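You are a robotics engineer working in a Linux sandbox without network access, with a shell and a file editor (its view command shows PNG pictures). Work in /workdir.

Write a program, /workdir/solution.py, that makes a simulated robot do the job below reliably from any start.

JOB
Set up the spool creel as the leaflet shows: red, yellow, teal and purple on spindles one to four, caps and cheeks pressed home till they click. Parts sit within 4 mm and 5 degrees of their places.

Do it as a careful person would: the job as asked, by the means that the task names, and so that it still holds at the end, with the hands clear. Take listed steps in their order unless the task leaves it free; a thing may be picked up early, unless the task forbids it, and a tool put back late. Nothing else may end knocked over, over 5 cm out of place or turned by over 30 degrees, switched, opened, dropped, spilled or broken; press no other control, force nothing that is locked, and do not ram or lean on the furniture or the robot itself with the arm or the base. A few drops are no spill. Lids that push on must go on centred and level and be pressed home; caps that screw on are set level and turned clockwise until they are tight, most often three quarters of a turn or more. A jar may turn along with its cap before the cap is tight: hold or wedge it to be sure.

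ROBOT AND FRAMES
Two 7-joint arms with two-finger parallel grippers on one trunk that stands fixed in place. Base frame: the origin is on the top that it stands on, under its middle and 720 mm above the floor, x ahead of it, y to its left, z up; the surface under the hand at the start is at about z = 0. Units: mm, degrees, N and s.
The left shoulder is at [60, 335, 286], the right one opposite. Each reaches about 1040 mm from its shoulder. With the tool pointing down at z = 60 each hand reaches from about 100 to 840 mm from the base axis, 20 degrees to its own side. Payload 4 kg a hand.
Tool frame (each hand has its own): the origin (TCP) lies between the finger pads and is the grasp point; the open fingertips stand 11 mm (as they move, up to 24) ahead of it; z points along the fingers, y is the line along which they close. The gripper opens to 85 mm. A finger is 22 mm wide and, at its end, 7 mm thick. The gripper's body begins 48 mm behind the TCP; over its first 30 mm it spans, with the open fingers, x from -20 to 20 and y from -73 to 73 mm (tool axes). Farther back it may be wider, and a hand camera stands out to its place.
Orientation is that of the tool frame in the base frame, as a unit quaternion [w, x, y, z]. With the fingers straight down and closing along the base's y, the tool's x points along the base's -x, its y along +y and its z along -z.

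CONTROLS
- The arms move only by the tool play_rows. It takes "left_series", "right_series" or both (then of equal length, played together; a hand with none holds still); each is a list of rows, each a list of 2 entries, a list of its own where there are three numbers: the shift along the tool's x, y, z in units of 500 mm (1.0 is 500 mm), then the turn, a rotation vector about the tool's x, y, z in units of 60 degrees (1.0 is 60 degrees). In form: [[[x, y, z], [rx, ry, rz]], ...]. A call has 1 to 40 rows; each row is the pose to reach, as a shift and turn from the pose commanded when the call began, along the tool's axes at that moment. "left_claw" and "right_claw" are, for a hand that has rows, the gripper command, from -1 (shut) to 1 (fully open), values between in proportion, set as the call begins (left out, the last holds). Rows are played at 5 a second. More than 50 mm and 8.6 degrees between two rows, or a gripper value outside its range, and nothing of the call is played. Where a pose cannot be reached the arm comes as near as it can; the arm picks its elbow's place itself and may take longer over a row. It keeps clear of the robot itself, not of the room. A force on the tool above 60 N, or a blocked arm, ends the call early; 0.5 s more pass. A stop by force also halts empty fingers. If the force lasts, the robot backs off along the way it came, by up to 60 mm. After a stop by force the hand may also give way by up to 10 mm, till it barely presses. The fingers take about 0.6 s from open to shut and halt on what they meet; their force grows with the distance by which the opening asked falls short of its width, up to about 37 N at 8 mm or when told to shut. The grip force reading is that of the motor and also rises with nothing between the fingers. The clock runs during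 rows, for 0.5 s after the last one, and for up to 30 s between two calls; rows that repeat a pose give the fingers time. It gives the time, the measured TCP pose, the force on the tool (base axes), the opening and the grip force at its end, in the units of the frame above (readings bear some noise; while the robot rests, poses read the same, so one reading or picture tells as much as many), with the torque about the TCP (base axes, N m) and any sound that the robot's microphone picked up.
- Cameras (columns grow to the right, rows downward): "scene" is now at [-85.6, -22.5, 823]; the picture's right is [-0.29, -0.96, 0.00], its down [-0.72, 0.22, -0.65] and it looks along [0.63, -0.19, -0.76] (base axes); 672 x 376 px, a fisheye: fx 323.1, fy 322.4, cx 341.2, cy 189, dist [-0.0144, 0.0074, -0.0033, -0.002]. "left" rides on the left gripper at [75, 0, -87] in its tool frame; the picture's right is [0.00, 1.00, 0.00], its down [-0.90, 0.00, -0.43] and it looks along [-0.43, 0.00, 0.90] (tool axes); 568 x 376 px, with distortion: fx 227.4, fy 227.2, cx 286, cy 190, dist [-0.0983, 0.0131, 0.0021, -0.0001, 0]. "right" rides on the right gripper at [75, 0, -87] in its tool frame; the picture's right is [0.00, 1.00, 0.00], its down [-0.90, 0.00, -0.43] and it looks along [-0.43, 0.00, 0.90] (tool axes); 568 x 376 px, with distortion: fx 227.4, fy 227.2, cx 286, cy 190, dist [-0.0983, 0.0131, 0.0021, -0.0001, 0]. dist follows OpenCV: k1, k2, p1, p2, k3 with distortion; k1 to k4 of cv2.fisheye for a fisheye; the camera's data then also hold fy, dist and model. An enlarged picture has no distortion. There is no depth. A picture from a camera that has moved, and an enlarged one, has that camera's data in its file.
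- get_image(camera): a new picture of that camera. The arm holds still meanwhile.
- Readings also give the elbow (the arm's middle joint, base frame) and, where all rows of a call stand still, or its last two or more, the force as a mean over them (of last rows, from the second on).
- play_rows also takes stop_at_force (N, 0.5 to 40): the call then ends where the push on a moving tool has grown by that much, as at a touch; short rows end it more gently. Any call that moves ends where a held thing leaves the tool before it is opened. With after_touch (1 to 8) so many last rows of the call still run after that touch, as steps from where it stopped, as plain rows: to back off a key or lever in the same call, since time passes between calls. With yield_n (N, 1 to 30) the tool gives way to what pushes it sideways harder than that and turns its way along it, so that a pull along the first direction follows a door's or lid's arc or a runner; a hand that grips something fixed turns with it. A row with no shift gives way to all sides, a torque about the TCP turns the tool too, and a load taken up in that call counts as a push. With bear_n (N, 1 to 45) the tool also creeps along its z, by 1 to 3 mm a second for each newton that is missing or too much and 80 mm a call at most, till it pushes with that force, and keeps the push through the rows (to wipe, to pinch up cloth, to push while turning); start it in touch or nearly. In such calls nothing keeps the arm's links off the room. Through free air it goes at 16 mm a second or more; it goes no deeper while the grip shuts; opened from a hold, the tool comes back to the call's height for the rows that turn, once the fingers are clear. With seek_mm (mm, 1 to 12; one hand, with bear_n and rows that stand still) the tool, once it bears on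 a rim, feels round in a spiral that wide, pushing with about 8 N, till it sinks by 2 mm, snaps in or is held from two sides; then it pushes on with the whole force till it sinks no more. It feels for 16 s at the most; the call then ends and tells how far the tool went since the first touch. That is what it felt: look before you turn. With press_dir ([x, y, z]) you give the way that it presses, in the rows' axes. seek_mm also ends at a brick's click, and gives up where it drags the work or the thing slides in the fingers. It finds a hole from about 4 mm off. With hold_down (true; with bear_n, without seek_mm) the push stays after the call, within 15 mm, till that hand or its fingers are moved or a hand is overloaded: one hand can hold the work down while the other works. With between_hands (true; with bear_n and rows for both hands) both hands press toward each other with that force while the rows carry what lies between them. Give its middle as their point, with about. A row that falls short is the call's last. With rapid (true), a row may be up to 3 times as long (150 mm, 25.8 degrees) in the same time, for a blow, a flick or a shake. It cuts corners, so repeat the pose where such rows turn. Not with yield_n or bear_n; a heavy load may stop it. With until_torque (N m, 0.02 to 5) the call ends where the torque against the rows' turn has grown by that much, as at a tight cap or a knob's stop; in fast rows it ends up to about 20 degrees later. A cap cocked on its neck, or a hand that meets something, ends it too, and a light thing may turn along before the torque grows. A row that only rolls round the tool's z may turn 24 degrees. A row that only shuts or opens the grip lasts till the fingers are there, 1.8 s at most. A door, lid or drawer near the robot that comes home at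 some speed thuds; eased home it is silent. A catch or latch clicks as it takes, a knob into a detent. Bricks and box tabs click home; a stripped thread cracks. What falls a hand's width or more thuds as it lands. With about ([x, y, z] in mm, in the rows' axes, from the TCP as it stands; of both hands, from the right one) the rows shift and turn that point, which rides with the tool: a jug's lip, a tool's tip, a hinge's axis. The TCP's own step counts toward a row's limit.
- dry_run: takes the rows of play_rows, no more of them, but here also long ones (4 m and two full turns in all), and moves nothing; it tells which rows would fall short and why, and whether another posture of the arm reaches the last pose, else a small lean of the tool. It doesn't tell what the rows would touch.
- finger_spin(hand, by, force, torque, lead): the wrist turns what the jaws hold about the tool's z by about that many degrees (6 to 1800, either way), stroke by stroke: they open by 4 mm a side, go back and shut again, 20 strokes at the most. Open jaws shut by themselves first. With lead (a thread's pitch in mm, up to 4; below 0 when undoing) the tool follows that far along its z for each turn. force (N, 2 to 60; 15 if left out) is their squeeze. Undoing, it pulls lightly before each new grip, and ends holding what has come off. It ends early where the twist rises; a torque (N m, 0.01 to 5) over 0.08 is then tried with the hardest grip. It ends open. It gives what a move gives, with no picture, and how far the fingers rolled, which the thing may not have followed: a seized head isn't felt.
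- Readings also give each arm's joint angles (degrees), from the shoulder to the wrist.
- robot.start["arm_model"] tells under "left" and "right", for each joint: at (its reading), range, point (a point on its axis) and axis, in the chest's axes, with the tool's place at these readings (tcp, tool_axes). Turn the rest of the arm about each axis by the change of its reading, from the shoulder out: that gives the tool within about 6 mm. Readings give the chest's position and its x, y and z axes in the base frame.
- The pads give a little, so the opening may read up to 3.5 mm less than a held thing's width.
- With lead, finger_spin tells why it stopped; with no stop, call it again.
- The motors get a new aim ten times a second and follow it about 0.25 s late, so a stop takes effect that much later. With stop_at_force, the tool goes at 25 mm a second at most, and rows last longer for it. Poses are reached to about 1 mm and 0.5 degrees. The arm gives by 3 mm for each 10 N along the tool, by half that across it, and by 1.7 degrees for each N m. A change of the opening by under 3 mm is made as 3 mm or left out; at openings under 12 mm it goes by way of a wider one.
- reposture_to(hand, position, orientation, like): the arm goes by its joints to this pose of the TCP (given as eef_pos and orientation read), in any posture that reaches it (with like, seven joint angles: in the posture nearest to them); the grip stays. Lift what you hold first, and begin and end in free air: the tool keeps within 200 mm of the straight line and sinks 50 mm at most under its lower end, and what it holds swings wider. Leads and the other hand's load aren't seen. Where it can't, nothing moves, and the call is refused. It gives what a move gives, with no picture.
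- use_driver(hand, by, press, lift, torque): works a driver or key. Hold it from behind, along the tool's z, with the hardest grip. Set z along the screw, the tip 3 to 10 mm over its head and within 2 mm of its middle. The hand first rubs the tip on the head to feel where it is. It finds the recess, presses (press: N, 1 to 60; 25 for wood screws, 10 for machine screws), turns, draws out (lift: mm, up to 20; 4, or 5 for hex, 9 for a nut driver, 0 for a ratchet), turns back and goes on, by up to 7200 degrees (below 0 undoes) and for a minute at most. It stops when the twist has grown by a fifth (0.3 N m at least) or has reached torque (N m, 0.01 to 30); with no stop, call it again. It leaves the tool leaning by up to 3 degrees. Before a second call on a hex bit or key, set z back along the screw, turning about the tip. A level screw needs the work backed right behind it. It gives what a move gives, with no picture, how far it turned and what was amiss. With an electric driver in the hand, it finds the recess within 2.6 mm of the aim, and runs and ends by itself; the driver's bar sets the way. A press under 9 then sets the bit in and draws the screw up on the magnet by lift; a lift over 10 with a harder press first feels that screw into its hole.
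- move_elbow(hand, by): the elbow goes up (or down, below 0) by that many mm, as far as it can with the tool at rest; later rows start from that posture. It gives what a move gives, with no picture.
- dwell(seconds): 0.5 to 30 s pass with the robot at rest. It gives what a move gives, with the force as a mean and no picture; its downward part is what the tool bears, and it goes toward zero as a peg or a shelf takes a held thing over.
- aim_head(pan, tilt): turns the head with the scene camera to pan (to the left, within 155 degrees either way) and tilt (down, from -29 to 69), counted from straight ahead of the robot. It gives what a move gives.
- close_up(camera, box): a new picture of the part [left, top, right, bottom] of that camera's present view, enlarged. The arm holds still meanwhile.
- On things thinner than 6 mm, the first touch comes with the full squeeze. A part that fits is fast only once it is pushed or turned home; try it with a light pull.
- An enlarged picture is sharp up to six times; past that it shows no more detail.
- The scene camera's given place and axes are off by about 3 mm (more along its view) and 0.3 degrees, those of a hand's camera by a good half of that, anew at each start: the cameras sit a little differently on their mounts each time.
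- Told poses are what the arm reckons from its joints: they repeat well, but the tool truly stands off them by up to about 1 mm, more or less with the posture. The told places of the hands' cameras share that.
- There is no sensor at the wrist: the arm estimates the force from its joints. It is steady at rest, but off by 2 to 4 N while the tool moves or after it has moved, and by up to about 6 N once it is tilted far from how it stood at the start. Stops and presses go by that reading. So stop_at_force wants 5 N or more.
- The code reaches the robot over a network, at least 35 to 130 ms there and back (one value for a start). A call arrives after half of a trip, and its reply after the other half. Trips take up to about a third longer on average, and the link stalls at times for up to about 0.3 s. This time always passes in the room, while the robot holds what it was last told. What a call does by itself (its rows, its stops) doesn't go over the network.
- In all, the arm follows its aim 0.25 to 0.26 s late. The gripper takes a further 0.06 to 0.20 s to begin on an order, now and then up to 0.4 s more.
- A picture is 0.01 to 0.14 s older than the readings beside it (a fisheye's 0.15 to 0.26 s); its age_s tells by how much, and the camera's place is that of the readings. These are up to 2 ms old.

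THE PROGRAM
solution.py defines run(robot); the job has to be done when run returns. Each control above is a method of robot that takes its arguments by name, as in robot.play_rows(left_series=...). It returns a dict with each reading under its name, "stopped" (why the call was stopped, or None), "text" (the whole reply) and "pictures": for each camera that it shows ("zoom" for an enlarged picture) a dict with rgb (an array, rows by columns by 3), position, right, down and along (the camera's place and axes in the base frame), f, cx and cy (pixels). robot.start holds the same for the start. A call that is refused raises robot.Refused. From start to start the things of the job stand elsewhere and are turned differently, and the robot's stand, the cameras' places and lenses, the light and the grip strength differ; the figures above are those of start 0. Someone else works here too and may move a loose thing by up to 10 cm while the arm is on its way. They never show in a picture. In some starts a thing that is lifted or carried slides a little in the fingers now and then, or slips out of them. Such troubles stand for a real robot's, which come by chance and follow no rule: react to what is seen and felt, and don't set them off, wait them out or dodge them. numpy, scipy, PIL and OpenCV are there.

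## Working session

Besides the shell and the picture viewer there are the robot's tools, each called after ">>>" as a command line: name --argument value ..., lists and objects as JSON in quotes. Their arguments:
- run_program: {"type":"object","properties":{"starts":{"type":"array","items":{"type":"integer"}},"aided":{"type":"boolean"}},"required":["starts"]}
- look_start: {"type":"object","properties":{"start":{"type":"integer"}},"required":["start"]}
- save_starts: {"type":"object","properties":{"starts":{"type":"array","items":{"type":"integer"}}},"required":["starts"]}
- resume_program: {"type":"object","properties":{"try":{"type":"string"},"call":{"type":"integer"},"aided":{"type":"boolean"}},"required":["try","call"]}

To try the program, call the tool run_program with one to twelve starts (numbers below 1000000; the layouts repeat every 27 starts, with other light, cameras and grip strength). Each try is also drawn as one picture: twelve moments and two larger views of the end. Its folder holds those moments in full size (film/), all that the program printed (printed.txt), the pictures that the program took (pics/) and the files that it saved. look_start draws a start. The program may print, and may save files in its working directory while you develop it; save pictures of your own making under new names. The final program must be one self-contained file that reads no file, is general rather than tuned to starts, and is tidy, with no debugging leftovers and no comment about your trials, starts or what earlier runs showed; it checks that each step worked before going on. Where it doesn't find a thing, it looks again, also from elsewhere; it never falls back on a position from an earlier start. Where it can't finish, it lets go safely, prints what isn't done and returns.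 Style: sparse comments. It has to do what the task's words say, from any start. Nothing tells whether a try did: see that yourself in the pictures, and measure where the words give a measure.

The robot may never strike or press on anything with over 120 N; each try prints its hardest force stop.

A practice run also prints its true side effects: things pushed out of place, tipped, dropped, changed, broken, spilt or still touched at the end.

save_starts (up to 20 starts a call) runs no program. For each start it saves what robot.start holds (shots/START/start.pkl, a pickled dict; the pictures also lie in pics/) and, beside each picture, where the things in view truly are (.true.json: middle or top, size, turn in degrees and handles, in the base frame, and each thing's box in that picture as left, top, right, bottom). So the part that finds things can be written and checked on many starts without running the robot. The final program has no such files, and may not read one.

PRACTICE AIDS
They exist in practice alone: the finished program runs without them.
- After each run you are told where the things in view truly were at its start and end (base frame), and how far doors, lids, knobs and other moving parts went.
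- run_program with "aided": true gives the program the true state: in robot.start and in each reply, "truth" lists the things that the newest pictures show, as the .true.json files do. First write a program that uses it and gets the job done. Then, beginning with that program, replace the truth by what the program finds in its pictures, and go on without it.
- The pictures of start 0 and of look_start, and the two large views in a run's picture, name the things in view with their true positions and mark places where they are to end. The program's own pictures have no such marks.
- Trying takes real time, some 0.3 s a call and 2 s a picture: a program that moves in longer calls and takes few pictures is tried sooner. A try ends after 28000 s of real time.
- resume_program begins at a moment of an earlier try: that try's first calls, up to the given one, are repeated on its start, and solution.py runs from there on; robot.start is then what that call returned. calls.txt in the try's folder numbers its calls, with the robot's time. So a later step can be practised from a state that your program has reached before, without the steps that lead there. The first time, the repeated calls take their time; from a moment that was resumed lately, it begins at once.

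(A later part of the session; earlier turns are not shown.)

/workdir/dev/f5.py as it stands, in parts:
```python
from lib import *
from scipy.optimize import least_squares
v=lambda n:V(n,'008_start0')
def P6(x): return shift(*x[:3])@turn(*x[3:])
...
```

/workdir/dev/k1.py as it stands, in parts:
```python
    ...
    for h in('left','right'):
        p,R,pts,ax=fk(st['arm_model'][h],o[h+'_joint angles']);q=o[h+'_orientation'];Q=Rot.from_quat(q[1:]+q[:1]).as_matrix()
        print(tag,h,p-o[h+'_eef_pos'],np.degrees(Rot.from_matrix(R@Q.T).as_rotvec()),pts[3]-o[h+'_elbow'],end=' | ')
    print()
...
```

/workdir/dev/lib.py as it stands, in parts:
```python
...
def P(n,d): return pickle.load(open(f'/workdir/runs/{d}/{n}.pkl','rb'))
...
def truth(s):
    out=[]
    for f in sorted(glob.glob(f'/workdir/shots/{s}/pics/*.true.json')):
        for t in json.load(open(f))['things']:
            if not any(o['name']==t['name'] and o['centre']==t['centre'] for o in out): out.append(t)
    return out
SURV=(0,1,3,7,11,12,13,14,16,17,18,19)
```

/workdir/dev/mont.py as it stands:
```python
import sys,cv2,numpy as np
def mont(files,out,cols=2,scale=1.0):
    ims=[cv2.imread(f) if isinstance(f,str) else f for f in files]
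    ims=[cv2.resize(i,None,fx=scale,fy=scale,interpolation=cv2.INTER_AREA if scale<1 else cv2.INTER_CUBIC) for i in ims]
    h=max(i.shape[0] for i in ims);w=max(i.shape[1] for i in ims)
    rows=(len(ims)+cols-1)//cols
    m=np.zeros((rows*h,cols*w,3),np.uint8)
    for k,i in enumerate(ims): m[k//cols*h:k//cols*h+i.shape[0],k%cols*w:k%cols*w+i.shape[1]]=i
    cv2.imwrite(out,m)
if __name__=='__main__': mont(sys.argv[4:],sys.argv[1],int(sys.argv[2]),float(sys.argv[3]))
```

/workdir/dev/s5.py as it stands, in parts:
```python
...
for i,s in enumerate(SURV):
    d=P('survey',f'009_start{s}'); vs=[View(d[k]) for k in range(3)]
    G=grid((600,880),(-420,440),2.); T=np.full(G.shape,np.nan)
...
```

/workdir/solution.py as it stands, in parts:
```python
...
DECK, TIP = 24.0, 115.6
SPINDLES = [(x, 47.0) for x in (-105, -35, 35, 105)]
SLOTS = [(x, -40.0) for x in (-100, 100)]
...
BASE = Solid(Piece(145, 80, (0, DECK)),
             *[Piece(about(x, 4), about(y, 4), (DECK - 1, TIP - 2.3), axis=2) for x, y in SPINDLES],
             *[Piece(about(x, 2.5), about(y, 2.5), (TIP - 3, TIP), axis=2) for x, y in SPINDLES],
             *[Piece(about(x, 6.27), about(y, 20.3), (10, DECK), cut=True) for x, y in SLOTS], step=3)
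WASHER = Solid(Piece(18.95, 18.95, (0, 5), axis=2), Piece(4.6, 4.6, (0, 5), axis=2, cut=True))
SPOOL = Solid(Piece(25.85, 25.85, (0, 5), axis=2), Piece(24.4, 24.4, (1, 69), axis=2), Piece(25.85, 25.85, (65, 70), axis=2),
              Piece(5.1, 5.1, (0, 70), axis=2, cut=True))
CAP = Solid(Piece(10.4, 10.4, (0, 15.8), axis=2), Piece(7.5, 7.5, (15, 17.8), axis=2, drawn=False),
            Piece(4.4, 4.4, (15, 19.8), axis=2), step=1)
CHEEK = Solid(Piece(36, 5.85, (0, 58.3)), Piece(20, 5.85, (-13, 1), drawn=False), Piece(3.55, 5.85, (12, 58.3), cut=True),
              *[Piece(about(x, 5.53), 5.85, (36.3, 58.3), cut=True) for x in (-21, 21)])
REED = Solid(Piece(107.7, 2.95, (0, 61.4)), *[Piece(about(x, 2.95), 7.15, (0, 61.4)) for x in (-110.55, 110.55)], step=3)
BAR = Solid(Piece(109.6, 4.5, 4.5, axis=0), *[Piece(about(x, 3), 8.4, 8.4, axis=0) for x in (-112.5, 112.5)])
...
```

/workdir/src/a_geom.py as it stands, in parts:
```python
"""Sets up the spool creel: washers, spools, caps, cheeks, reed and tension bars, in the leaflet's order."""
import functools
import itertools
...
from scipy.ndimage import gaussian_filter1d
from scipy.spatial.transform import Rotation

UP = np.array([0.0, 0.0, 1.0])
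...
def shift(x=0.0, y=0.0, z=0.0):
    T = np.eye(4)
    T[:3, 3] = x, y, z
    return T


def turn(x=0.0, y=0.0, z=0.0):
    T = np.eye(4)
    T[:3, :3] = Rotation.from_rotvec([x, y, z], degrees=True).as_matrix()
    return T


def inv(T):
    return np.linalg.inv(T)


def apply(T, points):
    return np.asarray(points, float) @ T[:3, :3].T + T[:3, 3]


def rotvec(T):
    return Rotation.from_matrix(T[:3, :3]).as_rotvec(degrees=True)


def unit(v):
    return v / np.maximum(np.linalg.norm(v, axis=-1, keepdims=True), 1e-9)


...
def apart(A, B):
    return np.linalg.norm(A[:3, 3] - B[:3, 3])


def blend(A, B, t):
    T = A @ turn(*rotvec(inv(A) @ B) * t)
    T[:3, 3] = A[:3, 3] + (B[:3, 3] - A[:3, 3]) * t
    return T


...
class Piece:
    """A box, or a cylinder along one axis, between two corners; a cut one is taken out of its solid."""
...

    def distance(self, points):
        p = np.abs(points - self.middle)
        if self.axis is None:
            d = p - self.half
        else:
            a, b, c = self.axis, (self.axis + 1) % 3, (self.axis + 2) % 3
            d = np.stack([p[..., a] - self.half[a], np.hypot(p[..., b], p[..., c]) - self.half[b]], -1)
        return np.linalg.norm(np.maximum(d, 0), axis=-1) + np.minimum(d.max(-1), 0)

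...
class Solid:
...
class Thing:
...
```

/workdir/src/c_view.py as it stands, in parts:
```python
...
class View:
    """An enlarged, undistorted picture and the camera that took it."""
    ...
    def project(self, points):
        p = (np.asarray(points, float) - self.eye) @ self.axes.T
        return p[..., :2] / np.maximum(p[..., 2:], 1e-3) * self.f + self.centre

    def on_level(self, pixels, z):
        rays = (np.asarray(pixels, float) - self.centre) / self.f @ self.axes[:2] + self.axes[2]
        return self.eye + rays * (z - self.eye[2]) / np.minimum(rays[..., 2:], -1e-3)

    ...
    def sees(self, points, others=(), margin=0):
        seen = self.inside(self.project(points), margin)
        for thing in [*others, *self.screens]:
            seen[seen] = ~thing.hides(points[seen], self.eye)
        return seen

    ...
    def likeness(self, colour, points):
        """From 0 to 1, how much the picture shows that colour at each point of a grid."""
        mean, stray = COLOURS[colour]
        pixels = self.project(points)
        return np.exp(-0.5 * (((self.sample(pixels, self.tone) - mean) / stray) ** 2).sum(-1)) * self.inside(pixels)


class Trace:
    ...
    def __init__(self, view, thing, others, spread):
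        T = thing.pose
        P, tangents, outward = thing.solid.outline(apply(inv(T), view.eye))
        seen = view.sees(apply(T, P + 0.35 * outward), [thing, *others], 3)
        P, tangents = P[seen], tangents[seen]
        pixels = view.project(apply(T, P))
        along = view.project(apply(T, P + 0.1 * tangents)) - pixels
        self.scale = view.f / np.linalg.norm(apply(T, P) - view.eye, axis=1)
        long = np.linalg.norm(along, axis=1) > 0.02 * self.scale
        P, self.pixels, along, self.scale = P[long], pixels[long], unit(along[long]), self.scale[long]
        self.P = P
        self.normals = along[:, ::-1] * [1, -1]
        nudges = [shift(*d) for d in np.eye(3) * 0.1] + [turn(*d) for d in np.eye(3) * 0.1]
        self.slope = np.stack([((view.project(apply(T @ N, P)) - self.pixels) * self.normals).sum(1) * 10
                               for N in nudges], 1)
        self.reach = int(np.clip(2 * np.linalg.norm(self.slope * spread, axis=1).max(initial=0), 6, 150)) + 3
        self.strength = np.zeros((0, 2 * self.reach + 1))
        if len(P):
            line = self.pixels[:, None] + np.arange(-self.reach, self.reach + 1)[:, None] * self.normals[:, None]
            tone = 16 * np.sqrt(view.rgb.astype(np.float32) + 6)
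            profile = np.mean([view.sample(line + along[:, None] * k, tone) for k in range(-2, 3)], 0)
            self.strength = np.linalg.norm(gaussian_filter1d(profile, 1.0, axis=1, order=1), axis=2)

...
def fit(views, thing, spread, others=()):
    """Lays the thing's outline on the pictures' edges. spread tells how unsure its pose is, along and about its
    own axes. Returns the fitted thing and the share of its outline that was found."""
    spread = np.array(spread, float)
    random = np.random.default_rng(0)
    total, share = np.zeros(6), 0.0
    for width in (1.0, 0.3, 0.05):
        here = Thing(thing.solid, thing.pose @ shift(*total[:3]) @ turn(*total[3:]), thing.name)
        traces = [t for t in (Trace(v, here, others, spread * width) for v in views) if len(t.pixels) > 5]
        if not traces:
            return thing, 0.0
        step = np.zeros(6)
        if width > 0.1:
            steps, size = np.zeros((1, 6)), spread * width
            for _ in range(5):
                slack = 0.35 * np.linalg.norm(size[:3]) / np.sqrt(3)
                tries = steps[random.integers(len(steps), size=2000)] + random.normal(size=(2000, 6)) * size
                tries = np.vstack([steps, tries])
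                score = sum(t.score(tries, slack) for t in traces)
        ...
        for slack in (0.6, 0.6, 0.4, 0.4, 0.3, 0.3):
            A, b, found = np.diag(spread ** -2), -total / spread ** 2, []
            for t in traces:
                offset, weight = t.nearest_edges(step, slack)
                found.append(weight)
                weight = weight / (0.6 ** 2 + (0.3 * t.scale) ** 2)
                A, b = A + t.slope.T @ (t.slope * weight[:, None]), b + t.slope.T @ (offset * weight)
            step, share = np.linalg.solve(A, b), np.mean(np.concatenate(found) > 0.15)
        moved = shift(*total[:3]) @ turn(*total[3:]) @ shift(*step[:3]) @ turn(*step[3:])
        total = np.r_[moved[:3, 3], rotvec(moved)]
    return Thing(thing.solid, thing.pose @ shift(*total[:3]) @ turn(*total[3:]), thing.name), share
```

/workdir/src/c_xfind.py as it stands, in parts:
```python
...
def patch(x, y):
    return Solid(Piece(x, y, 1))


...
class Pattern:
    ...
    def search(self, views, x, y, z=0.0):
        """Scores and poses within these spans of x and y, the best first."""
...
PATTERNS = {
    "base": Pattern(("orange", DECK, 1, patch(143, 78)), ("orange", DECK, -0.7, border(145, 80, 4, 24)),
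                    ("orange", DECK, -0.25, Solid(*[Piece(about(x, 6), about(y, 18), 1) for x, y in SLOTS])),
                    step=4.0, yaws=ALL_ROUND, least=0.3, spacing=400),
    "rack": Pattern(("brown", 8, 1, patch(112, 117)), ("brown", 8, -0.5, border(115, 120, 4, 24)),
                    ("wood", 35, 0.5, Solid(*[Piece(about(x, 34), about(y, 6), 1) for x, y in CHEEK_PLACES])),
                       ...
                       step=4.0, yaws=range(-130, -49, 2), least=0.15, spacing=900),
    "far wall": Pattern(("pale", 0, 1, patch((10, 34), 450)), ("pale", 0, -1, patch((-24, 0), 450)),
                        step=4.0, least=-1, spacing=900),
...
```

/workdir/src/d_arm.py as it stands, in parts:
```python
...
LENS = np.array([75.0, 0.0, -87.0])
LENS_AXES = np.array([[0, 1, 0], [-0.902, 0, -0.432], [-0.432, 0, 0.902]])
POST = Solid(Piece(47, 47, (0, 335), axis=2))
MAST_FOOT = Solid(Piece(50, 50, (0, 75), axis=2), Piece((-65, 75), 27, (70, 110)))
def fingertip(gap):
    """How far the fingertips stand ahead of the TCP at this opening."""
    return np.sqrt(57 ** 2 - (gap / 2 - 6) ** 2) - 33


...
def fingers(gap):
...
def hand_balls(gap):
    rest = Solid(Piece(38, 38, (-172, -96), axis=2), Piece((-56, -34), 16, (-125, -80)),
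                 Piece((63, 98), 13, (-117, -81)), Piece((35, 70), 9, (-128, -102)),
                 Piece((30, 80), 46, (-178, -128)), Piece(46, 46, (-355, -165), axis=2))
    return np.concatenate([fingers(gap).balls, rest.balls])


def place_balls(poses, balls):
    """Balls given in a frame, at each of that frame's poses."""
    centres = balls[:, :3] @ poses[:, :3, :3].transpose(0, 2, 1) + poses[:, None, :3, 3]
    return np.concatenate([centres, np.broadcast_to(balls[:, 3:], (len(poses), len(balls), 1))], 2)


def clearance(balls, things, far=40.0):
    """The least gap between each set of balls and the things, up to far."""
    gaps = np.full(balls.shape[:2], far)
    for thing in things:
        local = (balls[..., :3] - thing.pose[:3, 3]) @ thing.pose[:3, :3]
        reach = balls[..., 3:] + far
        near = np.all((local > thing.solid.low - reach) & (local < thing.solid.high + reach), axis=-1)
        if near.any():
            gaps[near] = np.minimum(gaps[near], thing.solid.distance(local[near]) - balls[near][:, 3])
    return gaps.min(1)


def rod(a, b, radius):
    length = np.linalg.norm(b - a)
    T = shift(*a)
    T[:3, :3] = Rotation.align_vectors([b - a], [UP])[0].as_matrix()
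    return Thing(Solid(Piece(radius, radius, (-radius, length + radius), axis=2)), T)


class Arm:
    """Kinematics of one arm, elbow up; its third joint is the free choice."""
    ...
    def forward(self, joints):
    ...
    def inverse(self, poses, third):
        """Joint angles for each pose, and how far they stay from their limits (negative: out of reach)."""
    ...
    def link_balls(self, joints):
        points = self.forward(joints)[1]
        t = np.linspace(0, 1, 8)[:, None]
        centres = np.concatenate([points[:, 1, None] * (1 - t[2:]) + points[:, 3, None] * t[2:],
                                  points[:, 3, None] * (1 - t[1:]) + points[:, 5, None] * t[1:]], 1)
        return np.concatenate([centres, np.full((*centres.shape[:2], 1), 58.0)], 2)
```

View /workdir/pics/a.png

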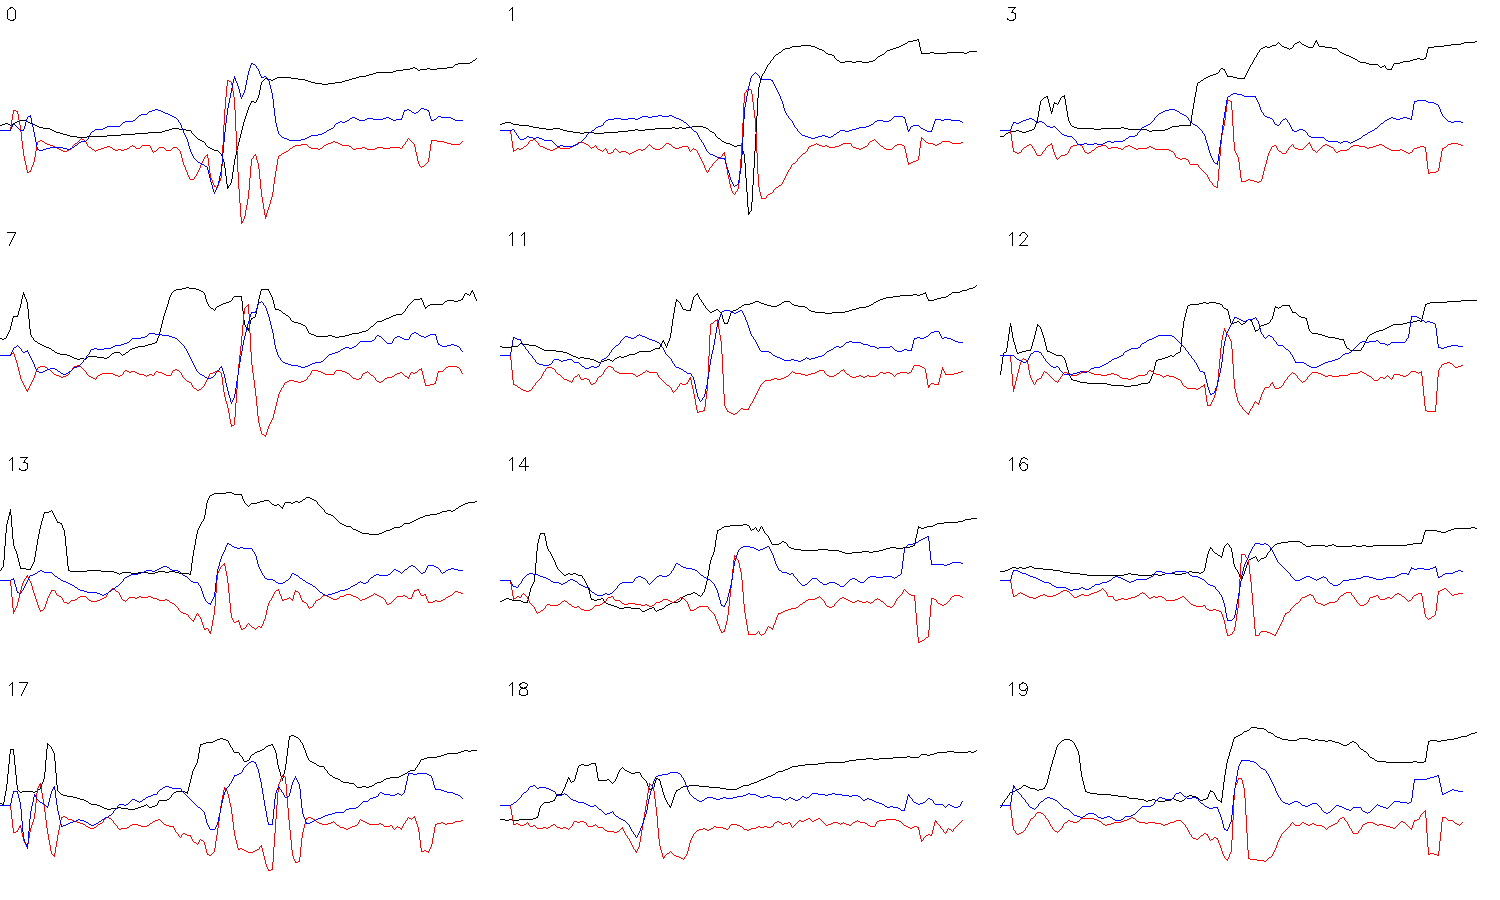

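```bash
cd /workdir; df -h . | tail -1; python - <<'EOF'
p='src/c_xfind.py'; s=open(p).read()
s=s.replace('patch((10, 34), 450)','patch((10, 34), 140)').replace('patch((-24, 0), 450)','patch((-24, 0), 140)')
open(p,'w').write(s)

p='src/a_geom.py'; s=open(p).read()
s=s.replace('''def blend(A, B, t):''','''def numbers(T):
    return np.r_[T[:3, 3], rotvec(T)]


def pose_of(six):
    return shift(*six[:3]) @ turn(*six[3:])


def blend(A, B, t):''')
s=s.replace('''    def distance(self, points):
        return self.solid.distance((points''','''    def at(self, pose):
        return Thing(self.solid, pose, self.name)

    def corners(self):
        return apply(self.pose, list(itertools.product(*zip(self.solid.low, self.solid.high))))

    def distance(self, points):
        return self.solid.distance((points''')
s=s.replace("from scipy.spatial","from scipy.optimize import least_squares\nfrom scipy.spatial")
open(p,'w').write(s)

p='src/c_view.py'; s=open(p).read()
s=s.replace("        self.P = P\n","")
s=s.replace("here = Thing(thing.solid, thing.pose @ shift(*total[:3]) @ turn(*total[3:]), thing.name)","here = thing.at(thing.pose @ pose_of(total))")
s=s.replace('''        moved = shift(*total[:3]) @ turn(*total[3:]) @ shift(*step[:3]) @ turn(*step[3:])
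        total = np.r_[moved[:3, 3], rotvec(moved)]
    return Thing(thing.solid, thing.pose @ shift(*total[:3]) @ turn(*total[3:]), thing.name), share''','''        total = numbers(pose_of(total) @ pose_of(step))
    return thing.pose @ pose_of(total), share''')
s=s.replace("return thing, 0.0","return thing.pose, 0.0").replace("Returns the fitted thing and","Returns the fitted pose and")
open(p,'w').write(s)

p='src/d_arm.py'; s=open(p).read()
a=s.index('def place_balls'); b=s.index('def rod(')
s=s[:a]+'''def place_balls(poses, balls):
    """Balls given in a frame, at each of that frame's poses."""
    centres = balls[:, :3] @ np.swapaxes(poses[..., :3, :3], -1, -2) + poses[..., None, :3, 3]
    return np.concatenate([centres, np.broadcast_to(balls[:, 3:], (*centres.shape[:-1], 1))], -1)


def clearance(balls, things, far):
    """The least gap, up to far, between each set of balls and each thing."""
    x, y, z, r = np.ascontiguousarray(balls.reshape(-1, 4).T)
    lows, highs = [c - r - far for c in (x, y, z)], [c + r + far for c in (x, y, z)]
    span = np.min(lows, 1), np.max(highs, 1)
    gaps = np.full((len(balls), len(things)), float(far))
    for k, thing in enumerate(things):
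        low, high = thing.corners().min(0), thing.corners().max(0)
        if np.all(span[0] < high) and np.all(span[1] > low):
            near = np.flatnonzero(np.all([(lows[a] < high[a]) & (highs[a] > low[a]) for a in range(3)], 0))
            d = thing.distance(np.c_[x[near], y[near], z[near]]) - r[near]
            np.minimum.at(gaps[:, k], near // (len(r) // len(balls)), d)
    return gaps


'''+s[b:]
open(p,'w').write(s)
EOF
cat > src/e_hand.py <<'EOF'


class Hiccup(Exception):
    """A step did not work out; it may be tried again."""


def pointing_down(yaw, tilt=0.0):
    """The tool's orientation. Its camera looks toward yaw; a positive tilt brings the camera over the TCP."""
    return turn(z=yaw) @ turn(y=180 + tilt)


class Hand:
    """One hand's moves and pictures, and what it holds."""

    def __init__(self, robot, side, reading):
        self.robot, self.side, self.reading = robot, side, reading
        self.arm = Arm(robot.start, side)
        self.correction, self.calibrated = np.eye(4), False
        self.held = None

    def call(self, control, **arguments):
        try:
            reply = getattr(self.robot, control)(**arguments)
        except self.robot.Refused as refusal:
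            raise Hiccup(f"{control} was refused: {refusal}") from None
        self.reading.update(reply)
        return reply

    @property
    def pose(self):
        T = shift(*self.reading[self.side + "_eef_pos"])
        T[:3, :3] = Rotation.from_quat(np.roll(self.reading[self.side + "_orientation"], -1)).as_matrix()
        return T

    @property
    def joints(self):
        return np.array(self.reading[self.side + "_joint angles"], float)

    @property
    def gap(self):
        return self.reading[self.side + "_finger_gap"]

    @property
    def force(self):
        return np.array(self.reading[self.side + "_ft_force"], float)

    @property
    def load(self):
        """What it holds, where that is now."""
        return self.held.at(self.pose @ self.held.pose)

    def balls(self):
        """The hand and its load, in the tool's frame."""
        load = [place_balls(self.held.pose, self.held.solid.balls)] if self.held else []
        return np.concatenate([hand_balls(round(self.gap)), *load])

    def links(self):
        points, T = self.arm.forward(self.joints[None])[1][0], self.pose
        return [rod(points[1], points[3], 52), rod(points[3], points[5], 48), rod(points[5], apply(T, -150 * UP), 48),
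                Thing(Solid(Piece((-56, 98), 46, (-178, -80)), Piece(20, 75, (-97, 24))), T)]

    def series(self, goals, step, rest):
        start = here = self.pose
        poses = []
        for goal in goals:
            n = int(max(apart(here, goal) / step, np.linalg.norm(rotvec(inv(here) @ goal)) / 6)) + 1
            poses += [blend(here, goal, (i + 1) / n) for i in range(n)]
            here = goal
        steps = [inv(start) @ T for T in poses + poses[-1:] * rest]
        return {self.side + "_series": [[(S[:3, 3] / 500).tolist(), (rotvec(S) / 60).tolist()] for S in steps[:40]]}

    def move(self, *goals, step=20.0, rest=1, **options):
        """Straight lines through the goals."""
        return self.call("play_rows", **self.series(goals, step, rest), **options)

    def settle(self, goal, within=0.2):
        """To the goal, and then by what it still falls short."""
        for _ in range(3):
            self.move(goal, step=15.0, rest=2)
            if apart(self.pose @ shift(z=40), goal @ shift(z=40)) < within:
                break

    def open(self, opening, rest=4):
        return self.call("play_rows", **{self.side + "_series": [[[0, 0, 0], [0, 0, 0]]] * rest,
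                                         self.side + "_claw": float(np.clip(opening / 42.5 - 1, -1, 1))})

    def swing(self, start, goal):
        """By the joints from one posture to another, in hops that stay near a straight line."""
        poses = self.arm.forward(np.linspace(start, goal, 9))[0]
        path = poses[:, :3, 3]
        if (np.linalg.norm(path - np.linspace(path[0], path[-1], 9), axis=1).max() > 90
                or path[:, 2].min() < path[[0, -1], 2].min() - 30 or np.abs(goal - start).max() > 130):
            self.swing(start, (start + goal) / 2)
            return self.swing((start + goal) / 2, goal)
        orientation = np.roll(Rotation.from_matrix(poses[-1, :3, :3]).as_quat(), 1)
        reply = self.call("reposture_to", hand=self.side, position=path[-1].tolist(), orientation=orientation.tolist(),
                          like=goal.tolist())
        if reply["stopped"]:
            raise Hiccup(reply["stopped"])

    def look(self, points=None, margin=0.0):
        """A picture of its camera, enlarged to hold these points."""
        eye, T = self.robot.start["pictures"][self.side], self.pose
        size = np.array(eye["rgb"].shape[1::-1], float)
        low, high = np.zeros(2), size
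        if points is not None:
            p = (apply(inv(T), points) - LENS) @ LENS_AXES.T
            p[:, 2] = np.maximum(p[:, 2], 0.55 * np.linalg.norm(p[:, :2], axis=1))
            K = np.array([[eye["f"], 0, eye["cx"]], [0, eye["fy"], eye["cy"]], [0, 0, 1]])
            pixels = cv2.projectPoints(p, np.zeros(3), np.zeros(3), K, np.array(eye["dist"], float))[0][:, 0]
            pad = margin * eye["f"] / p[:, 2:]
            low, high = np.clip((pixels - pad).min(0), 0, size), np.clip((pixels + pad).max(0), 0, size)
            half = size / 2 * np.clip(((high - low) / size).max(), 1 / 6, 1)
            middle = np.clip((low + high) / 2, half, size - half)
            low, high = middle - half, middle + half
        reply = self.call("close_up", camera=self.side, box=[int(round(v)) for v in (*low, *high)])
        return View(reply["pictures"]["zoom"], T @ self.correction @ inv(T), [Thing(fingers(round(self.gap)), T)])
EOF
cat > src/f_bench.py <<'EOF'


# ---------------------------------------------------------------- how each kind of part is handled

@dataclasses.dataclass
class Kind:
    solid: Solid
    width: float            # across the fingers
    grip: float             # height of the grip's middle
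    lowest: float           # how low the fingers reach
    tilts: tuple            # of the tool, the best first
    turns: tuple            # about the upright, that leave the part the same
    entry: float            # height over its seat at which it meets the spindle, slot or notch
    spare: float = 14.0     # opening beyond its width on the way down to it
    slack: float = 8.0      # and on letting go
    leans: tuple = (0,)
    let_go: float = 0.0     # height over its seat at which it is let go
    clicks: bool = False

    def grasp(self, tilt, lean):
        """The tool's pose in the part's frame."""
        cos, sin = np.cos(np.radians(tilt)), abs(np.sin(np.radians(tilt)))
        back = fingertip(self.width) + (self.lowest + 11 * sin - self.grip) / cos
        return shift(z=self.grip) @ turn(x=lean) @ pointing_down(0, tilt) @ shift(z=-back)

    @property
    def round(self):
        return len(self.turns) > 2


ANY_WAY, TWO_WAYS = tuple(range(0, 360, 15)), (0, 180)
KINDS = {
    "washer": Kind(WASHER, 38, 2.5, -6, (32, 26, 42), ANY_WAY, TIP - DECK, spare=12, let_go=7.5),
    "spool": Kind(SPOOL, 51.7, 55, 39, (0, 12, -12, 25, 38), ANY_WAY, TIP - DECK - 5, slack=7),
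    "cap": Kind(CAP, 21, 10, 3, (0, 12, -12, 25, 38), ANY_WAY, TIP - DECK - 75, clicks=True),
    "cheek": Kind(CHEEK, 12, 45, 28, (0, 12, -12, 25, 38), TWO_WAYS, 14, clicks=True, leans=(0, -15, 15)),
    "reed": Kind(REED, 6, 54, 44, (25, 15, 35, 0), TWO_WAYS, 47, leans=(0, -15, 15)),
    "bar": Kind(BAR, 10, 0, -6, (25, 15, 35, 0), TWO_WAYS, 22, slack=5, leans=(0, -8, 8, -16, 16)),
}
YARNS = ("red", "yellow", "teal", "purple")
BAR_SEAT = 41.3
STEPS = [*[("washer", shift(x, y, DECK)) for x, y in SPINDLES],
         *[(yarn + " spool", shift(x, y, DECK + 5)) for yarn, (x, y) in zip(YARNS, SPINDLES)],
         *[("cap", shift(x, y, DECK + 75)) for x, y in SPINDLES],
         *[("cheek", shift(x, y, DECK) @ turn(z=90)) for x, y in SLOTS],
         ("reed", shift(0, -40, DECK + 12)),
         *[("bar", shift(0, -40 + y, DECK + BAR_SEAT)) for y in (21, -21)]]
IN_RACK = [*[("cheek", shift(x, y, 19.5)) for x, y in CHEEK_PLACES], ("reed", shift(0, -85, 16)),
           *[("bar", shift(0, y, 21)) for y in (25.5, -29.5)]]
FIXTURES = {"leaflet": LEAFLET, "base": BASE, "rack": RACK, "board": BOARD}
TABLE = (-60, 740), (-800, 800)
FLAT = 1e-3


def kind_of(name):
    return KINDS[name.split()[-1]]


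def new_part(name, pose):
    return Thing(kind_of(name).solid, pose, name)


class Bench:
    """What stands on the table, as last seen."""

    def __init__(self, hands):
        self.hands = hands
        self.posts = [Thing(POST, shift(*hand.arm.shoulder[:2])) for hand in hands]
        self.mast = [Thing(MAST_FOOT, np.eye(4)), rod(np.array([0, 0, 90]), np.array([-100, 0, 800]), 25),
                     rod(np.array([-100, -30, 800]), np.array([-100, 30, 800]), 70)]
        self.room = [Thing(Solid(Piece(3000, 3000, (-500, 0))), np.eye(4))]
        self.fixtures, self.scores = {}, {}
        self.loose, self.racked, self.placed = [], [], []

    @property
    def base(self):
        return self.fixtures["base"]

    def assembled(self):
        return [part.at(self.base.pose @ part.pose) for part in self.placed]

    def things(self, *without):
        everything = [*self.fixtures.values(), *self.loose, *self.racked, *self.mast, *self.posts]
        return [t for t in everything if t not in without] + self.assembled()

    def obstacles(self, *without):
        """The same with the room; the base comes piece by piece, so that each spindle counts by itself."""
        base = self.fixtures.get("base")
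        bits = [Thing(Solid(p), base.pose) for p in BASE.pieces if not p.cut] if base else []
        return self.things(base, *without) + bits + self.room

    def level_at(self, point, name):
        """The height of what a part at this place would rest on."""
        level = 0.0
        for fixture, top in (("board", 8), ("rack", 6), ("base", DECK)):
            if fixture in self.fixtures:
                spot = apply(inv(self.fixtures[fixture].pose), point)
                if FIXTURES[fixture].pieces[0].distance(spot * [1, 1, 0] + UP) < 0:
                    level = top
                if (fixture, name) == ("board", "washer") and np.linalg.norm(spot[:2] - PEGS, axis=1).min() < 16:
                    level = 16
        return level

    def find_fixtures(self, views):
        for name, solid in FIXTURES.items():
            if self.scores.get(name, 0) < 1.8 * PATTERNS[name].least:
                area = ((350, 740), (-500, 500)) if name == "leaflet" else TABLE
                for score, pose in PATTERNS[name].search(views, *area)[:1]:
                    if score > self.scores.get(name, 0):
                        self.fixtures[name], self.scores[name] = Thing(solid, pose, name), score
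                        if name == "rack":
                            self.racked = [new_part(part, pose @ place) for part, place in IN_RACK]

    def find_walls(self, views):
        x, y = self.fixtures["leaflet"].middle[:2]
        far = PATTERNS["far wall"].search(views, (x + 90, x + 230), (y + 480, y + 480))[0][1][0, 3]
        side = PATTERNS["side wall"].search(views, (500, 500), (-900, -400))[0][1][1, 3]
        self.room[1:] = [Thing(Solid(Piece((far - 10, 3000), 3000, 3000)), np.eye(4)),
                         Thing(Solid(Piece(3000, (-3000, side + 3), 3000)), np.eye(4))]

    def yarn_of(self, views, pose):
        """The colour of the spool at this pose, if its side shows."""
        angles = np.radians(np.arange(0, 360, 10))
        side = apply(pose, [(25 * np.cos(a), 25 * np.sin(a), z) for a in angles for z in range(12, 62, 8)])
        shares = np.zeros(len(YARNS))
        for view in views:
            seen = side[view.sees(side, [Thing(SPOOL, pose)])]
            if len(seen) > 5:
                shares = np.maximum(shares, [view.likeness(yarn, seen[None]).mean() for yarn in YARNS])
        return YARNS[shares.argmax()] if shares.max() > 0.2 else None

    def take_stock(self, views, x=TABLE[0], y=TABLE[1]):
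        """Brings the list of loose parts up to date with what these views show of that area."""
        screens = self.things(*self.loose) + [link for hand in self.hands for link in hand.links()[:2]]

        def shows(part, screens, margin):
            top = apply(part.pose, [[a, b, 1.2] for a, b in ((0.6, 0), (-0.6, 0), (0, 0.6), (0, -0.6))] * part.solid.high)
            return np.any([view.sees(top, screens, margin) for view in views], 0).mean()

        found = []
        for name in ("spool", "washer", "cap"):
            for score, pose in PATTERNS[name].search(views, x, y, 16 if name == "washer" else 0):
                level = self.level_at(pose[:3, 3], name)
                middle = apply(pose, [0, 0, PATTERNS[name].marks[0][1]])
                middle = views[0].on_level(views[0].project(middle), middle[2] - pose[2, 3] + level)
                part = new_part(name, shift(*middle[:2], level))
                if name == "spool":
                    yarn = self.yarn_of(views, part.pose)
                    known = [p.name for p in self.loose if p.solid is SPOOL and apart(p.pose, part.pose) < 15]
                    part.name = f"{yarn} spool" if yarn else known[0] if known and score > 0.5 else None
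                if part.name and shows(part, screens + found, 0) > 0.6:
                    found.append(part)
                    self.scores[part] = score
        for old in self.loose:
            inside = x[0] + 15 < old.middle[0] < x[1] - 15 and y[0] + 15 < old.middle[1] < y[1] - 15
            again = any(p.solid is old.solid and apart(p.pose, old.pose) < 22 for p in found)
            if not again and not (inside and shows(old, screens + found, 20) == 1):
                found.append(old)
        self.loose = found
EOF
cat > src/g_plan.py <<'EOF'


# ---------------------------------------------------------------- choosing postures and ways

PARKED = np.array([0, -25, 0, 50, 0, 55, 90.0])
CARRY = 138.0


def crowding(gaps, ample, least):
    """A cost that grows as the gaps shrink, and is infinite where one is too small."""
    return np.where(gaps.min(-1) < least, np.inf, (np.clip(1 - gaps / ample, 0, None) ** 2).sum(-1) * 8)


def upward(lows, rise):
    """Tracks: for each pose, those on the way straight up from it."""
    return np.stack([shift(z=rise * t) @ lows for t in (0, 0.08, 0.2, 0.35, 0.55, 0.75, 1)], 1)


def aside(poses):
    """The tool moved so that its camera sees what was under the load."""
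    across = unit(poses[..., :3, 1] * [1, 1, 0])
    moved = poses.copy()
    moved[..., :3, 3] += 40 * np.cross(across, UP) + 22 * across
    return moved


class Planner:
    def __init__(self, bench):
        self.bench = bench
        self.shunned = []

    def around(self, hand):
        """What the links of this hand's arm have to keep clear of."""
        own = self.bench.posts[self.bench.hands.index(hand)]
        return self.bench.obstacles(own, *self.bench.loose, *self.bench.racked)

    def stances(self, hand, tracks, cost):
        """The best posture at the end of each track of tool poses, with its cost."""
        best, postures = np.full(len(tracks), np.inf), np.zeros((len(tracks), 7))
        things = self.around(hand)
        for third in range(-75, 76, 15):
            joints, room = hand.arm.inverse(tracks.reshape(-1, 4, 4), third)
            joints, room = joints.reshape(len(tracks), -1, 7), room.reshape(len(tracks), -1).min(1)
            here = cost + crowding(room[:, None], 40, 5) + (third / 45) ** 2 + (np.ptp(joints, axis=1).max(1) / 40) ** 2
            for side, posture in self.shunned:
                here += 6 * (side == hand.side) * np.exp(-(np.abs(joints[:, -1] - posture).max(1) / 25) ** 2)
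            live = np.flatnonzero(here < best)
            if len(live):
                balls = hand.arm.link_balls(joints[live][:, [0, -1]].reshape(-1, 7)).reshape(len(live), -1, 4)
                here = here[live] + crowding(clearance(balls, things, 70), 70, 12)
                better = live[here < best[live]]
                best[better], postures[better] = here[here < best[live]], joints[better, -1]
        return best, postures

    def room_for(self, tracks, gap, *without):
        """The cost of how near the hand comes to things along each track."""
        gaps = clearance(place_balls(tracks, hand_balls(round(gap))), self.bench.obstacles(*without), 18)
        return crowding(gaps, 18, 0.5)

    def placings(self, kind, seat, grasp):
        """The ways to set a part down: its poses, the tool's tracks and their costs."""
        seats = seat @ np.array([turn(z=a) for a in kind.turns])
        tracks = upward(shift(z=kind.let_go) @ seats @ grasp, CARRY - seat[2, 3] - kind.solid.low[2] - kind.let_go)
        tracks = np.concatenate([tracks, aside(tracks[:, -1:])], 1)
        return seats, tracks, self.room_for(tracks, kind.width + kind.slack)

    def pick(self, part, seat):
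        """The hand, its posture over the part, the part's turn and the grasp that suit both the part and its seat."""
        kind, options = kind_of(part.name), []
        turns = np.array([turn(z=a) for a in kind.turns])
        for tilt, lean in itertools.product(kind.tilts, kind.leans):
            liking = ((tilt - kind.tilts[0]) / 14) ** 2 + (lean / 10) ** 2
            if options and liking > min(o[0] for o in options):
                continue
            grasp = kind.grasp(tilt, lean)
            ups = upward(part.pose @ turns @ grasp, CARRY - part.pose[2, 3] - kind.solid.low[2])
            up_cost = self.room_for(ups, kind.width + kind.spare, part)
            _, downs, down_cost = self.placings(kind, seat, grasp)
            for hand in self.bench.hands:
                (a, starts), (b, ends) = self.stances(hand, ups, up_cost), self.stances(hand, downs, down_cost)
                total = (a + np.abs(starts - hand.joints).max(1) / 200)[:, None] + b + liking
                total += np.abs(starts[:, None] - ends).max(2) / 120
                i = total.min(1).argmin()
                options.append((total.min(), hand, starts[i], turns[i], grasp))
        best = min(options, key=lambda o: o[0])
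        if not np.isfinite(best[0]):
            raise Hiccup(f"no grasp suits the {part.name}")
        return best[1:]

    def place(self, hand, seat):
        """The posture beside the seat, and the part's pose in it."""
        seats, tracks, cost = self.placings(kind_of(hand.held.name), seat, inv(hand.held.pose))
        cost, postures = self.stances(hand, tracks, cost)
        cost += np.abs(postures - hand.joints).max(1) / 120
        if not np.isfinite(cost.min()):
            raise Hiccup(f"the {hand.held.name} can't be set down as it is held")
        return postures[cost.argmin()], seats[cost.argmin()]

    def vantage(self, hand, point, distance, seen_from=()):
        """A posture from which the hand's camera sees the point, and from another side than before."""
        back = shift(*-(LENS + distance * unit(np.array([-0.25, 0, 1]))))
        poses = np.array([shift(*point) @ pointing_down(yaw, tilt) @ back for tilt in (-15, 0, 15, 35) for yaw in ANY_WAY])
        cost = crowding(clearance(place_balls(poses, hand.balls()), self.bench.obstacles(), 60), 60, 25)
        cost += 6 * (1 + poses[:, 2, 2])
        for T in seen_from:
            cost += 5 * np.maximum(0, poses[:, :3, 1] @ T[:3, 1]) ** 2
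        cost, postures = self.stances(hand, poses[:, None], cost)
        cost += np.abs(postures - hand.joints).max(1) / 120
        return cost.min(), postures[cost.argmin()]

    def is_free(self, hand, way):
        """Whether the arm may swing through these postures; near their ends it may be as close to things as it is there."""
        joints = np.concatenate([np.linspace(a, b, int(np.abs(b - a).max() / 3) + 2) for a, b in zip(way, way[1:])])
        poses = hand.arm.forward(joints)[0]
        other = [link for h in self.bench.hands if h is not hand for link in h.links()]
        low = Thing(Solid(Piece(3000, 3000, (-500, 75))), np.eye(4))
        gone = np.r_[0, np.cumsum(np.abs(np.diff(joints, axis=0)).max(1))][:, None]
        for balls, things in ((place_balls(poses, hand.balls()), self.bench.obstacles() + other + [low]),
                              (hand.arm.link_balls(joints), self.around(hand) + other)):
            gaps = clearance(balls, things, 25)
            need = np.minimum(np.minimum(gaps[0] + 0.3 * gone, gaps[-1] + 0.3 * (gone[-1] - gone)) - 3, 18)
            if np.any(gaps < need):
                return False
        return True

    def ways(self, hand, goal):
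        """Lists of postures that lead to the goal, the plainest first."""
        start = hand.joints
        yield [start, goal]

        def lifted(joints, by):
            higher, room = hand.arm.inverse(shift(z=by) @ hand.arm.forward(joints[None])[0], joints[2])
            return higher[0] if room[0] > 2 else joints

        for by in (40, 100, 200, 300):
            yield [start, lifted((start + goal) / 2, by), goal]
            yield [start, lifted(start, by), lifted(goal, by), goal]
        random = np.random.default_rng(0)
        for k in range(150):
            a, b = lifted(start, random.uniform(0, 300)), lifted(goal, random.uniform(0, 300))
            middle = lifted(a + (b - a) * random.uniform(size=7), 100) + random.normal(size=7) * (5 + k / 8)
            yield [start, a, np.clip(middle, *(hand.arm.limits + [5, -5]).T), b, goal]

    def travel(self, hand, goal):
        if np.abs(hand.joints - goal).max() < 1:
            return
        way = next((way for way in self.ways(hand, goal) if self.is_free(hand, way)), None)
        if way is None:
            raise Hiccup("the arm finds no free way")
        for a, b in zip(way, way[1:]):
            if np.abs(b - a).max() > 0.5:
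                hand.swing(a, b)

    def go(self, hand, goal):
        """Takes this arm to a posture, with the other one out of its way."""
        for other in self.bench.hands:
            if other is not hand and np.abs(other.joints - PARKED).max() > 8:
                self.travel(other, PARKED)
        self.travel(hand, goal)
EOF
sed -i 's/^import functools/import dataclasses\nimport functools/' src/a_geom.py
cd dev; cat > p1.py <<'EOF'
from lib import *
class Fake:
    def __init__(s,n): s.start=pickle.load(open(f'/workdir/shots/{n}/start.pkl','rb'))
def setup(s):
    r=Fake(s); reading=dict(r.start); hands=[Hand(r,k,reading) for k in('left','right')]
    def put(h,q):
        T=h.arm.forward(q[None])[0][0]; reading[h.side+'_eef_pos']=T[:3,3]; reading[h.side+'_orientation']=np.roll(Rotation.from_matrix(T[:3,:3]).as_quat(),1); reading[h.side+'_joint angles']=q
    for h in hands: put(h,PARKED); h.put=lambda q,h=h:put(h,q)
    b=Bench(hands); d=P('survey',f'009_start{s}'); vs=[View(d[k]) for k in range(3)]
    b.find_fixtures(vs); b.find_walls(vs); b.take_stock(vs)
    return hands,b,reading
if __name__=='__main__':
  print(len(hand_balls(40)))
  for s in SURV:
    t0=time.time(); hands,b,_=setup(s); tr=truth(s)
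    print(s,'%.1fs'%(time.time()-t0),list(b.fixtures),b.room[1].solid.low[0],b.room[2].solid.high[1])
    o=[]
    for p in b.loose:
        e=min([np.linalg.norm(p.middle-t['centre']) for t in tr if all(w in t['name'] for w in p.name.split())]+[999])
        o.append('%s %.2f'%(p.name[:3],b.scores[p])+('(%d)'%e if e<20 else '@%d,%d'%tuple(p.middle[:2])))
    print('   ',*o)
EOF
python p1.py
```

```text
/dev/vda        252G  1.7G   80G   3% /
305
0 5.3s ['leaflet', 'base', 'rack', 'board'] 734.0 -789.0
   
1 5.3s ['leaflet', 'base', 'rack', 'board'] 742.0 -785.0
   
3 5.3s ['leaflet', 'base', 'rack', 'board'] 734.0 -537.0
   
7 5.3s ['leaflet', 'base', 'rack', 'board'] 742.0 -689.0
   
11 5.5s ['leaflet', 'base', 'rack', 'board'] 726.0 -689.0
   
12 5.3s ['leaflet', 'base', 'rack', 'board'] 734.0 -493.0
   
13 5.4s ['leaflet', 'base', 'rack', 'board'] 726.0 -689.0
   
14 5.3s ['leaflet', 'base', 'rack', 'board'] 738.0 -493.0
   
16 5.1s ['leaflet', 'base', 'rack', 'board'] 742.0 -697.0
   
17 5.2s ['leaflet', 'base', 'rack'] 734.0 -585.0
   
18 4.9s ['leaflet', 'base', 'rack'] 686.0 -441.0
   
19 5.1s ['leaflet', 'base', 'rack', 'board'] 738.0 -593.0
   
```

```bash
cd /workdir; python - <<'EOF'
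p='src/f_bench.py'; s=open(p).read()
a=s.index('        self.mast = '); b=s.index('        self.fixtures, self.scores')
s=s[:a]+'''        self.mast = Thing(MAST_FOOT, np.eye(4))
        self.room = [Thing(Solid(Piece(3000, 3000, (-500, 0))), np.eye(4)),
                     rod(np.array([0, 0, 90]), np.array([-100, 0, 800]), 25),
                     rod(np.array([-100, -30, 800]), np.array([-100, 30, 800]), 70)]
'''+s[b:]
s=s.replace("*self.mast, *self.posts","self.mast, *self.posts").replace("self.room[1:] = [","self.room += [").replace('''
                         Thing(Solid(Piece(3000, (-3000''','''
                      Thing(Solid(Piece(3000, (-3000''')
open(p,'w').write(s)
EOF
cd dev; sed -i 's/b.room\[1\]/b.room[3]/; s/b.room\[2\]/b.room[4]/' p1.py; python p1.py
```

```text
305
0 5.1s ['leaflet', 'base', 'rack', 'board'] 734.0 -789.0
    tea 0.96(1) red 0.95(1) yel 0.94(0) pur 0.89(0) was 0.98(2) was 0.97(2) was 0.97(0) was 0.97(0) cap 0.83(8) cap 0.77(4) cap 0.75(7) cap 0.66(6) cap 0.63@233,-637 cap 0.52@253,-639 cap 0.49@351,-653 cap 0.49@427,-667 cap 0.49@307,-645 cap 0.46@283,-645 cap 0.45@379,-657 cap 0.39@409,-659 cap 0.39@331,-651 cap 0.37@22,286
1 5.2s ['leaflet', 'base', 'rack', 'board'] 742.0 -785.0
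    pur 0.93(6) yel 0.92(7) red 0.92(5) tea 0.90(7) was 0.98(7) was 0.98(7) was 0.98(7) was 0.97(7) cap 0.77(9) cap 0.76(9) cap 0.72(5) cap 0.72(5) cap 0.49@249,-650 cap 0.49@473,-638 cap 0.45@271,-648 cap 0.45@343,-644 cap 0.44@291,-648 cap 0.43@387,-642 cap 0.43@317,-646 cap 0.41@453,-638
3 5.2s ['leaflet', 'base', 'rack', 'board'] 734.0 -537.0
    yel 0.96(1) red 0.94(2) tea 0.93(3) pur 0.62(2) was 0.96(0) was 0.96(0) was 0.96(0) was 0.96(2) cap 0.78(8) cap 0.78(8) cap 0.77(2) cap 0.65(2) cap 0.58@255,-388 cap 0.58@441,-341 cap 0.57@219,-394 cap 0.53@275,-384 cap 0.52@297,-378 cap 0.46@250,111 cap 0.46@248,209
7 5.0s ['leaflet', 'base', 'rack', 'board'] 742.0 -689.0
    red 0.95(5) tea 0.94(6) pur 0.94(5) yel 0.93(5) was 0.97(4) was 0.97(4) was 0.97(4) was 0.97(4) cap 0.84(6) cap 0.82(5) cap 0.63(6) cap 0.54@496,160 cap 0.53@441,-485 cap 0.49@259,-540 cap 0.48@279,-534 cap 0.47@353,-511 cap 0.46@331,-517 cap 0.45@386,172 cap 0.45@421,-491 cap 0.44@373,-505 cap 0.43@303,-526 cap 0.42@393,-499
11 5.0s ['leaflet', 'base', 'rack', 'board'] 726.0 -689.0
    pur 0.96(7) red 0.95(8) yel 0.93(3) tea 0.85(8) was 0.97(8) was 0.97(7) was 0.95(6) was 0.93(6) cap 0.84(14) cap 0.83(12) cap 0.77(14) cap 0.75(6) cap 0.51@236,-218
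12 4.9s ['leaflet', 'base', 'rack', 'board'] 734.0 -493.0
    yel 0.95(3) red 0.94(1) pur 0.89(3) tea 0.82(3) was 0.95(3) was 0.95(3) was 0.94(2) cap 0.84(9) cap 0.80(7) cap 0.80(8) cap 0.70@459,-295 cap 0.60(8) cap 0.51@20,285
13 4.9s ['leaflet', 'base', 'rack', 'board'] 726.0 -689.0
    red 0.92(4) tea 0.92(5) pur 0.87(3) yel 0.87(5) was 0.96(5) was 0.96(6) was 0.96(5) was 0.95(5) cap 0.84(15) cap 0.78(11) cap 0.78(10) cap 0.70(3) cap 0.60@465,-478 cap 0.47@377,-520 cap 0.45@431,-496
14 5.1s ['leaflet', 'base', 'rack', 'board'] 738.0 -493.0
    pur 0.94(2) red 0.92(2) yel 0.91(2) tea 0.37(3) was 0.95(4) was 0.95(3) was 0.95(4) was 0.94(5) cap 0.86@233,698 cap 0.78@145,350 cap 0.61@400,-306 cap 0.58@462,-278 cap 0.56@372,-318 cap 0.55@420,-298 cap 0.44@438,-290
16 4.9s ['leaflet', 'base', 'rack', 'board'] 742.0 -697.0
    tea 0.97(3) yel 0.64(6) red 0.58(5) was 0.98(7) was 0.98(7) was 0.98(4) was 0.98(7) cap 0.79(5) cap 0.79(5) cap 0.77(4) cap 0.56@446,-485 cap 0.52@268,-545 cap 0.48@344,-519 cap 0.46@316,-529 cap 0.45@380,-507 cap 0.44@288,-539 cap 0.44@91,286 cap 0.43@408,-497
17 5.0s ['leaflet', 'base', 'rack'] 734.0 -585.0
    yel 0.92(4) red 0.92(5) tea 0.92(4) pur 0.91(5) was 0.96@242,440 was 0.96@298,446 cap 0.83(5) cap 0.80(4) cap 0.74(4) cap 0.59@440,-421 cap 0.58(4) cap 0.58@334,-427 cap 0.58@256,-431 cap 0.56@354,-427 cap 0.55@290,-429 cap 0.54@380,-425 cap 0.51@310,-429 cap 0.49@400,-425 cap 0.46@420,-421
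18 5.0s ['leaflet', 'base', 'rack'] 686.0 -441.0
    tea 0.92(2) pur 0.89(1) yel 0.81(2) cap 0.83(5) cap 0.81(4) cap 0.80(4) cap 0.78(3) cap 0.67@381,-228 cap 0.66@30,284 cap 0.52@194,25 cap 0.52@484,350 cap 0.51@504,358 cap 0.45@84,280 cap 0.44@272,18 cap 0.44@324,16
19 5.1s ['leaflet', 'base', 'rack', 'board'] 738.0 -593.0
    tea 0.96(3) pur 0.95(5) red 0.93(5) yel 0.92(4) was 0.96(4) was 0.96(4) was 0.96(3) was 0.96(4) cap 0.80(1) cap 0.80(3) cap 0.73(2) cap 0.60@484,-399 cap 0.57@368,-405 cap 0.55@406,-403 cap 0.53@344,-402 cap 0.51@324,-404 cap 0.46@275,-406 cap 0.42@426,-403
```

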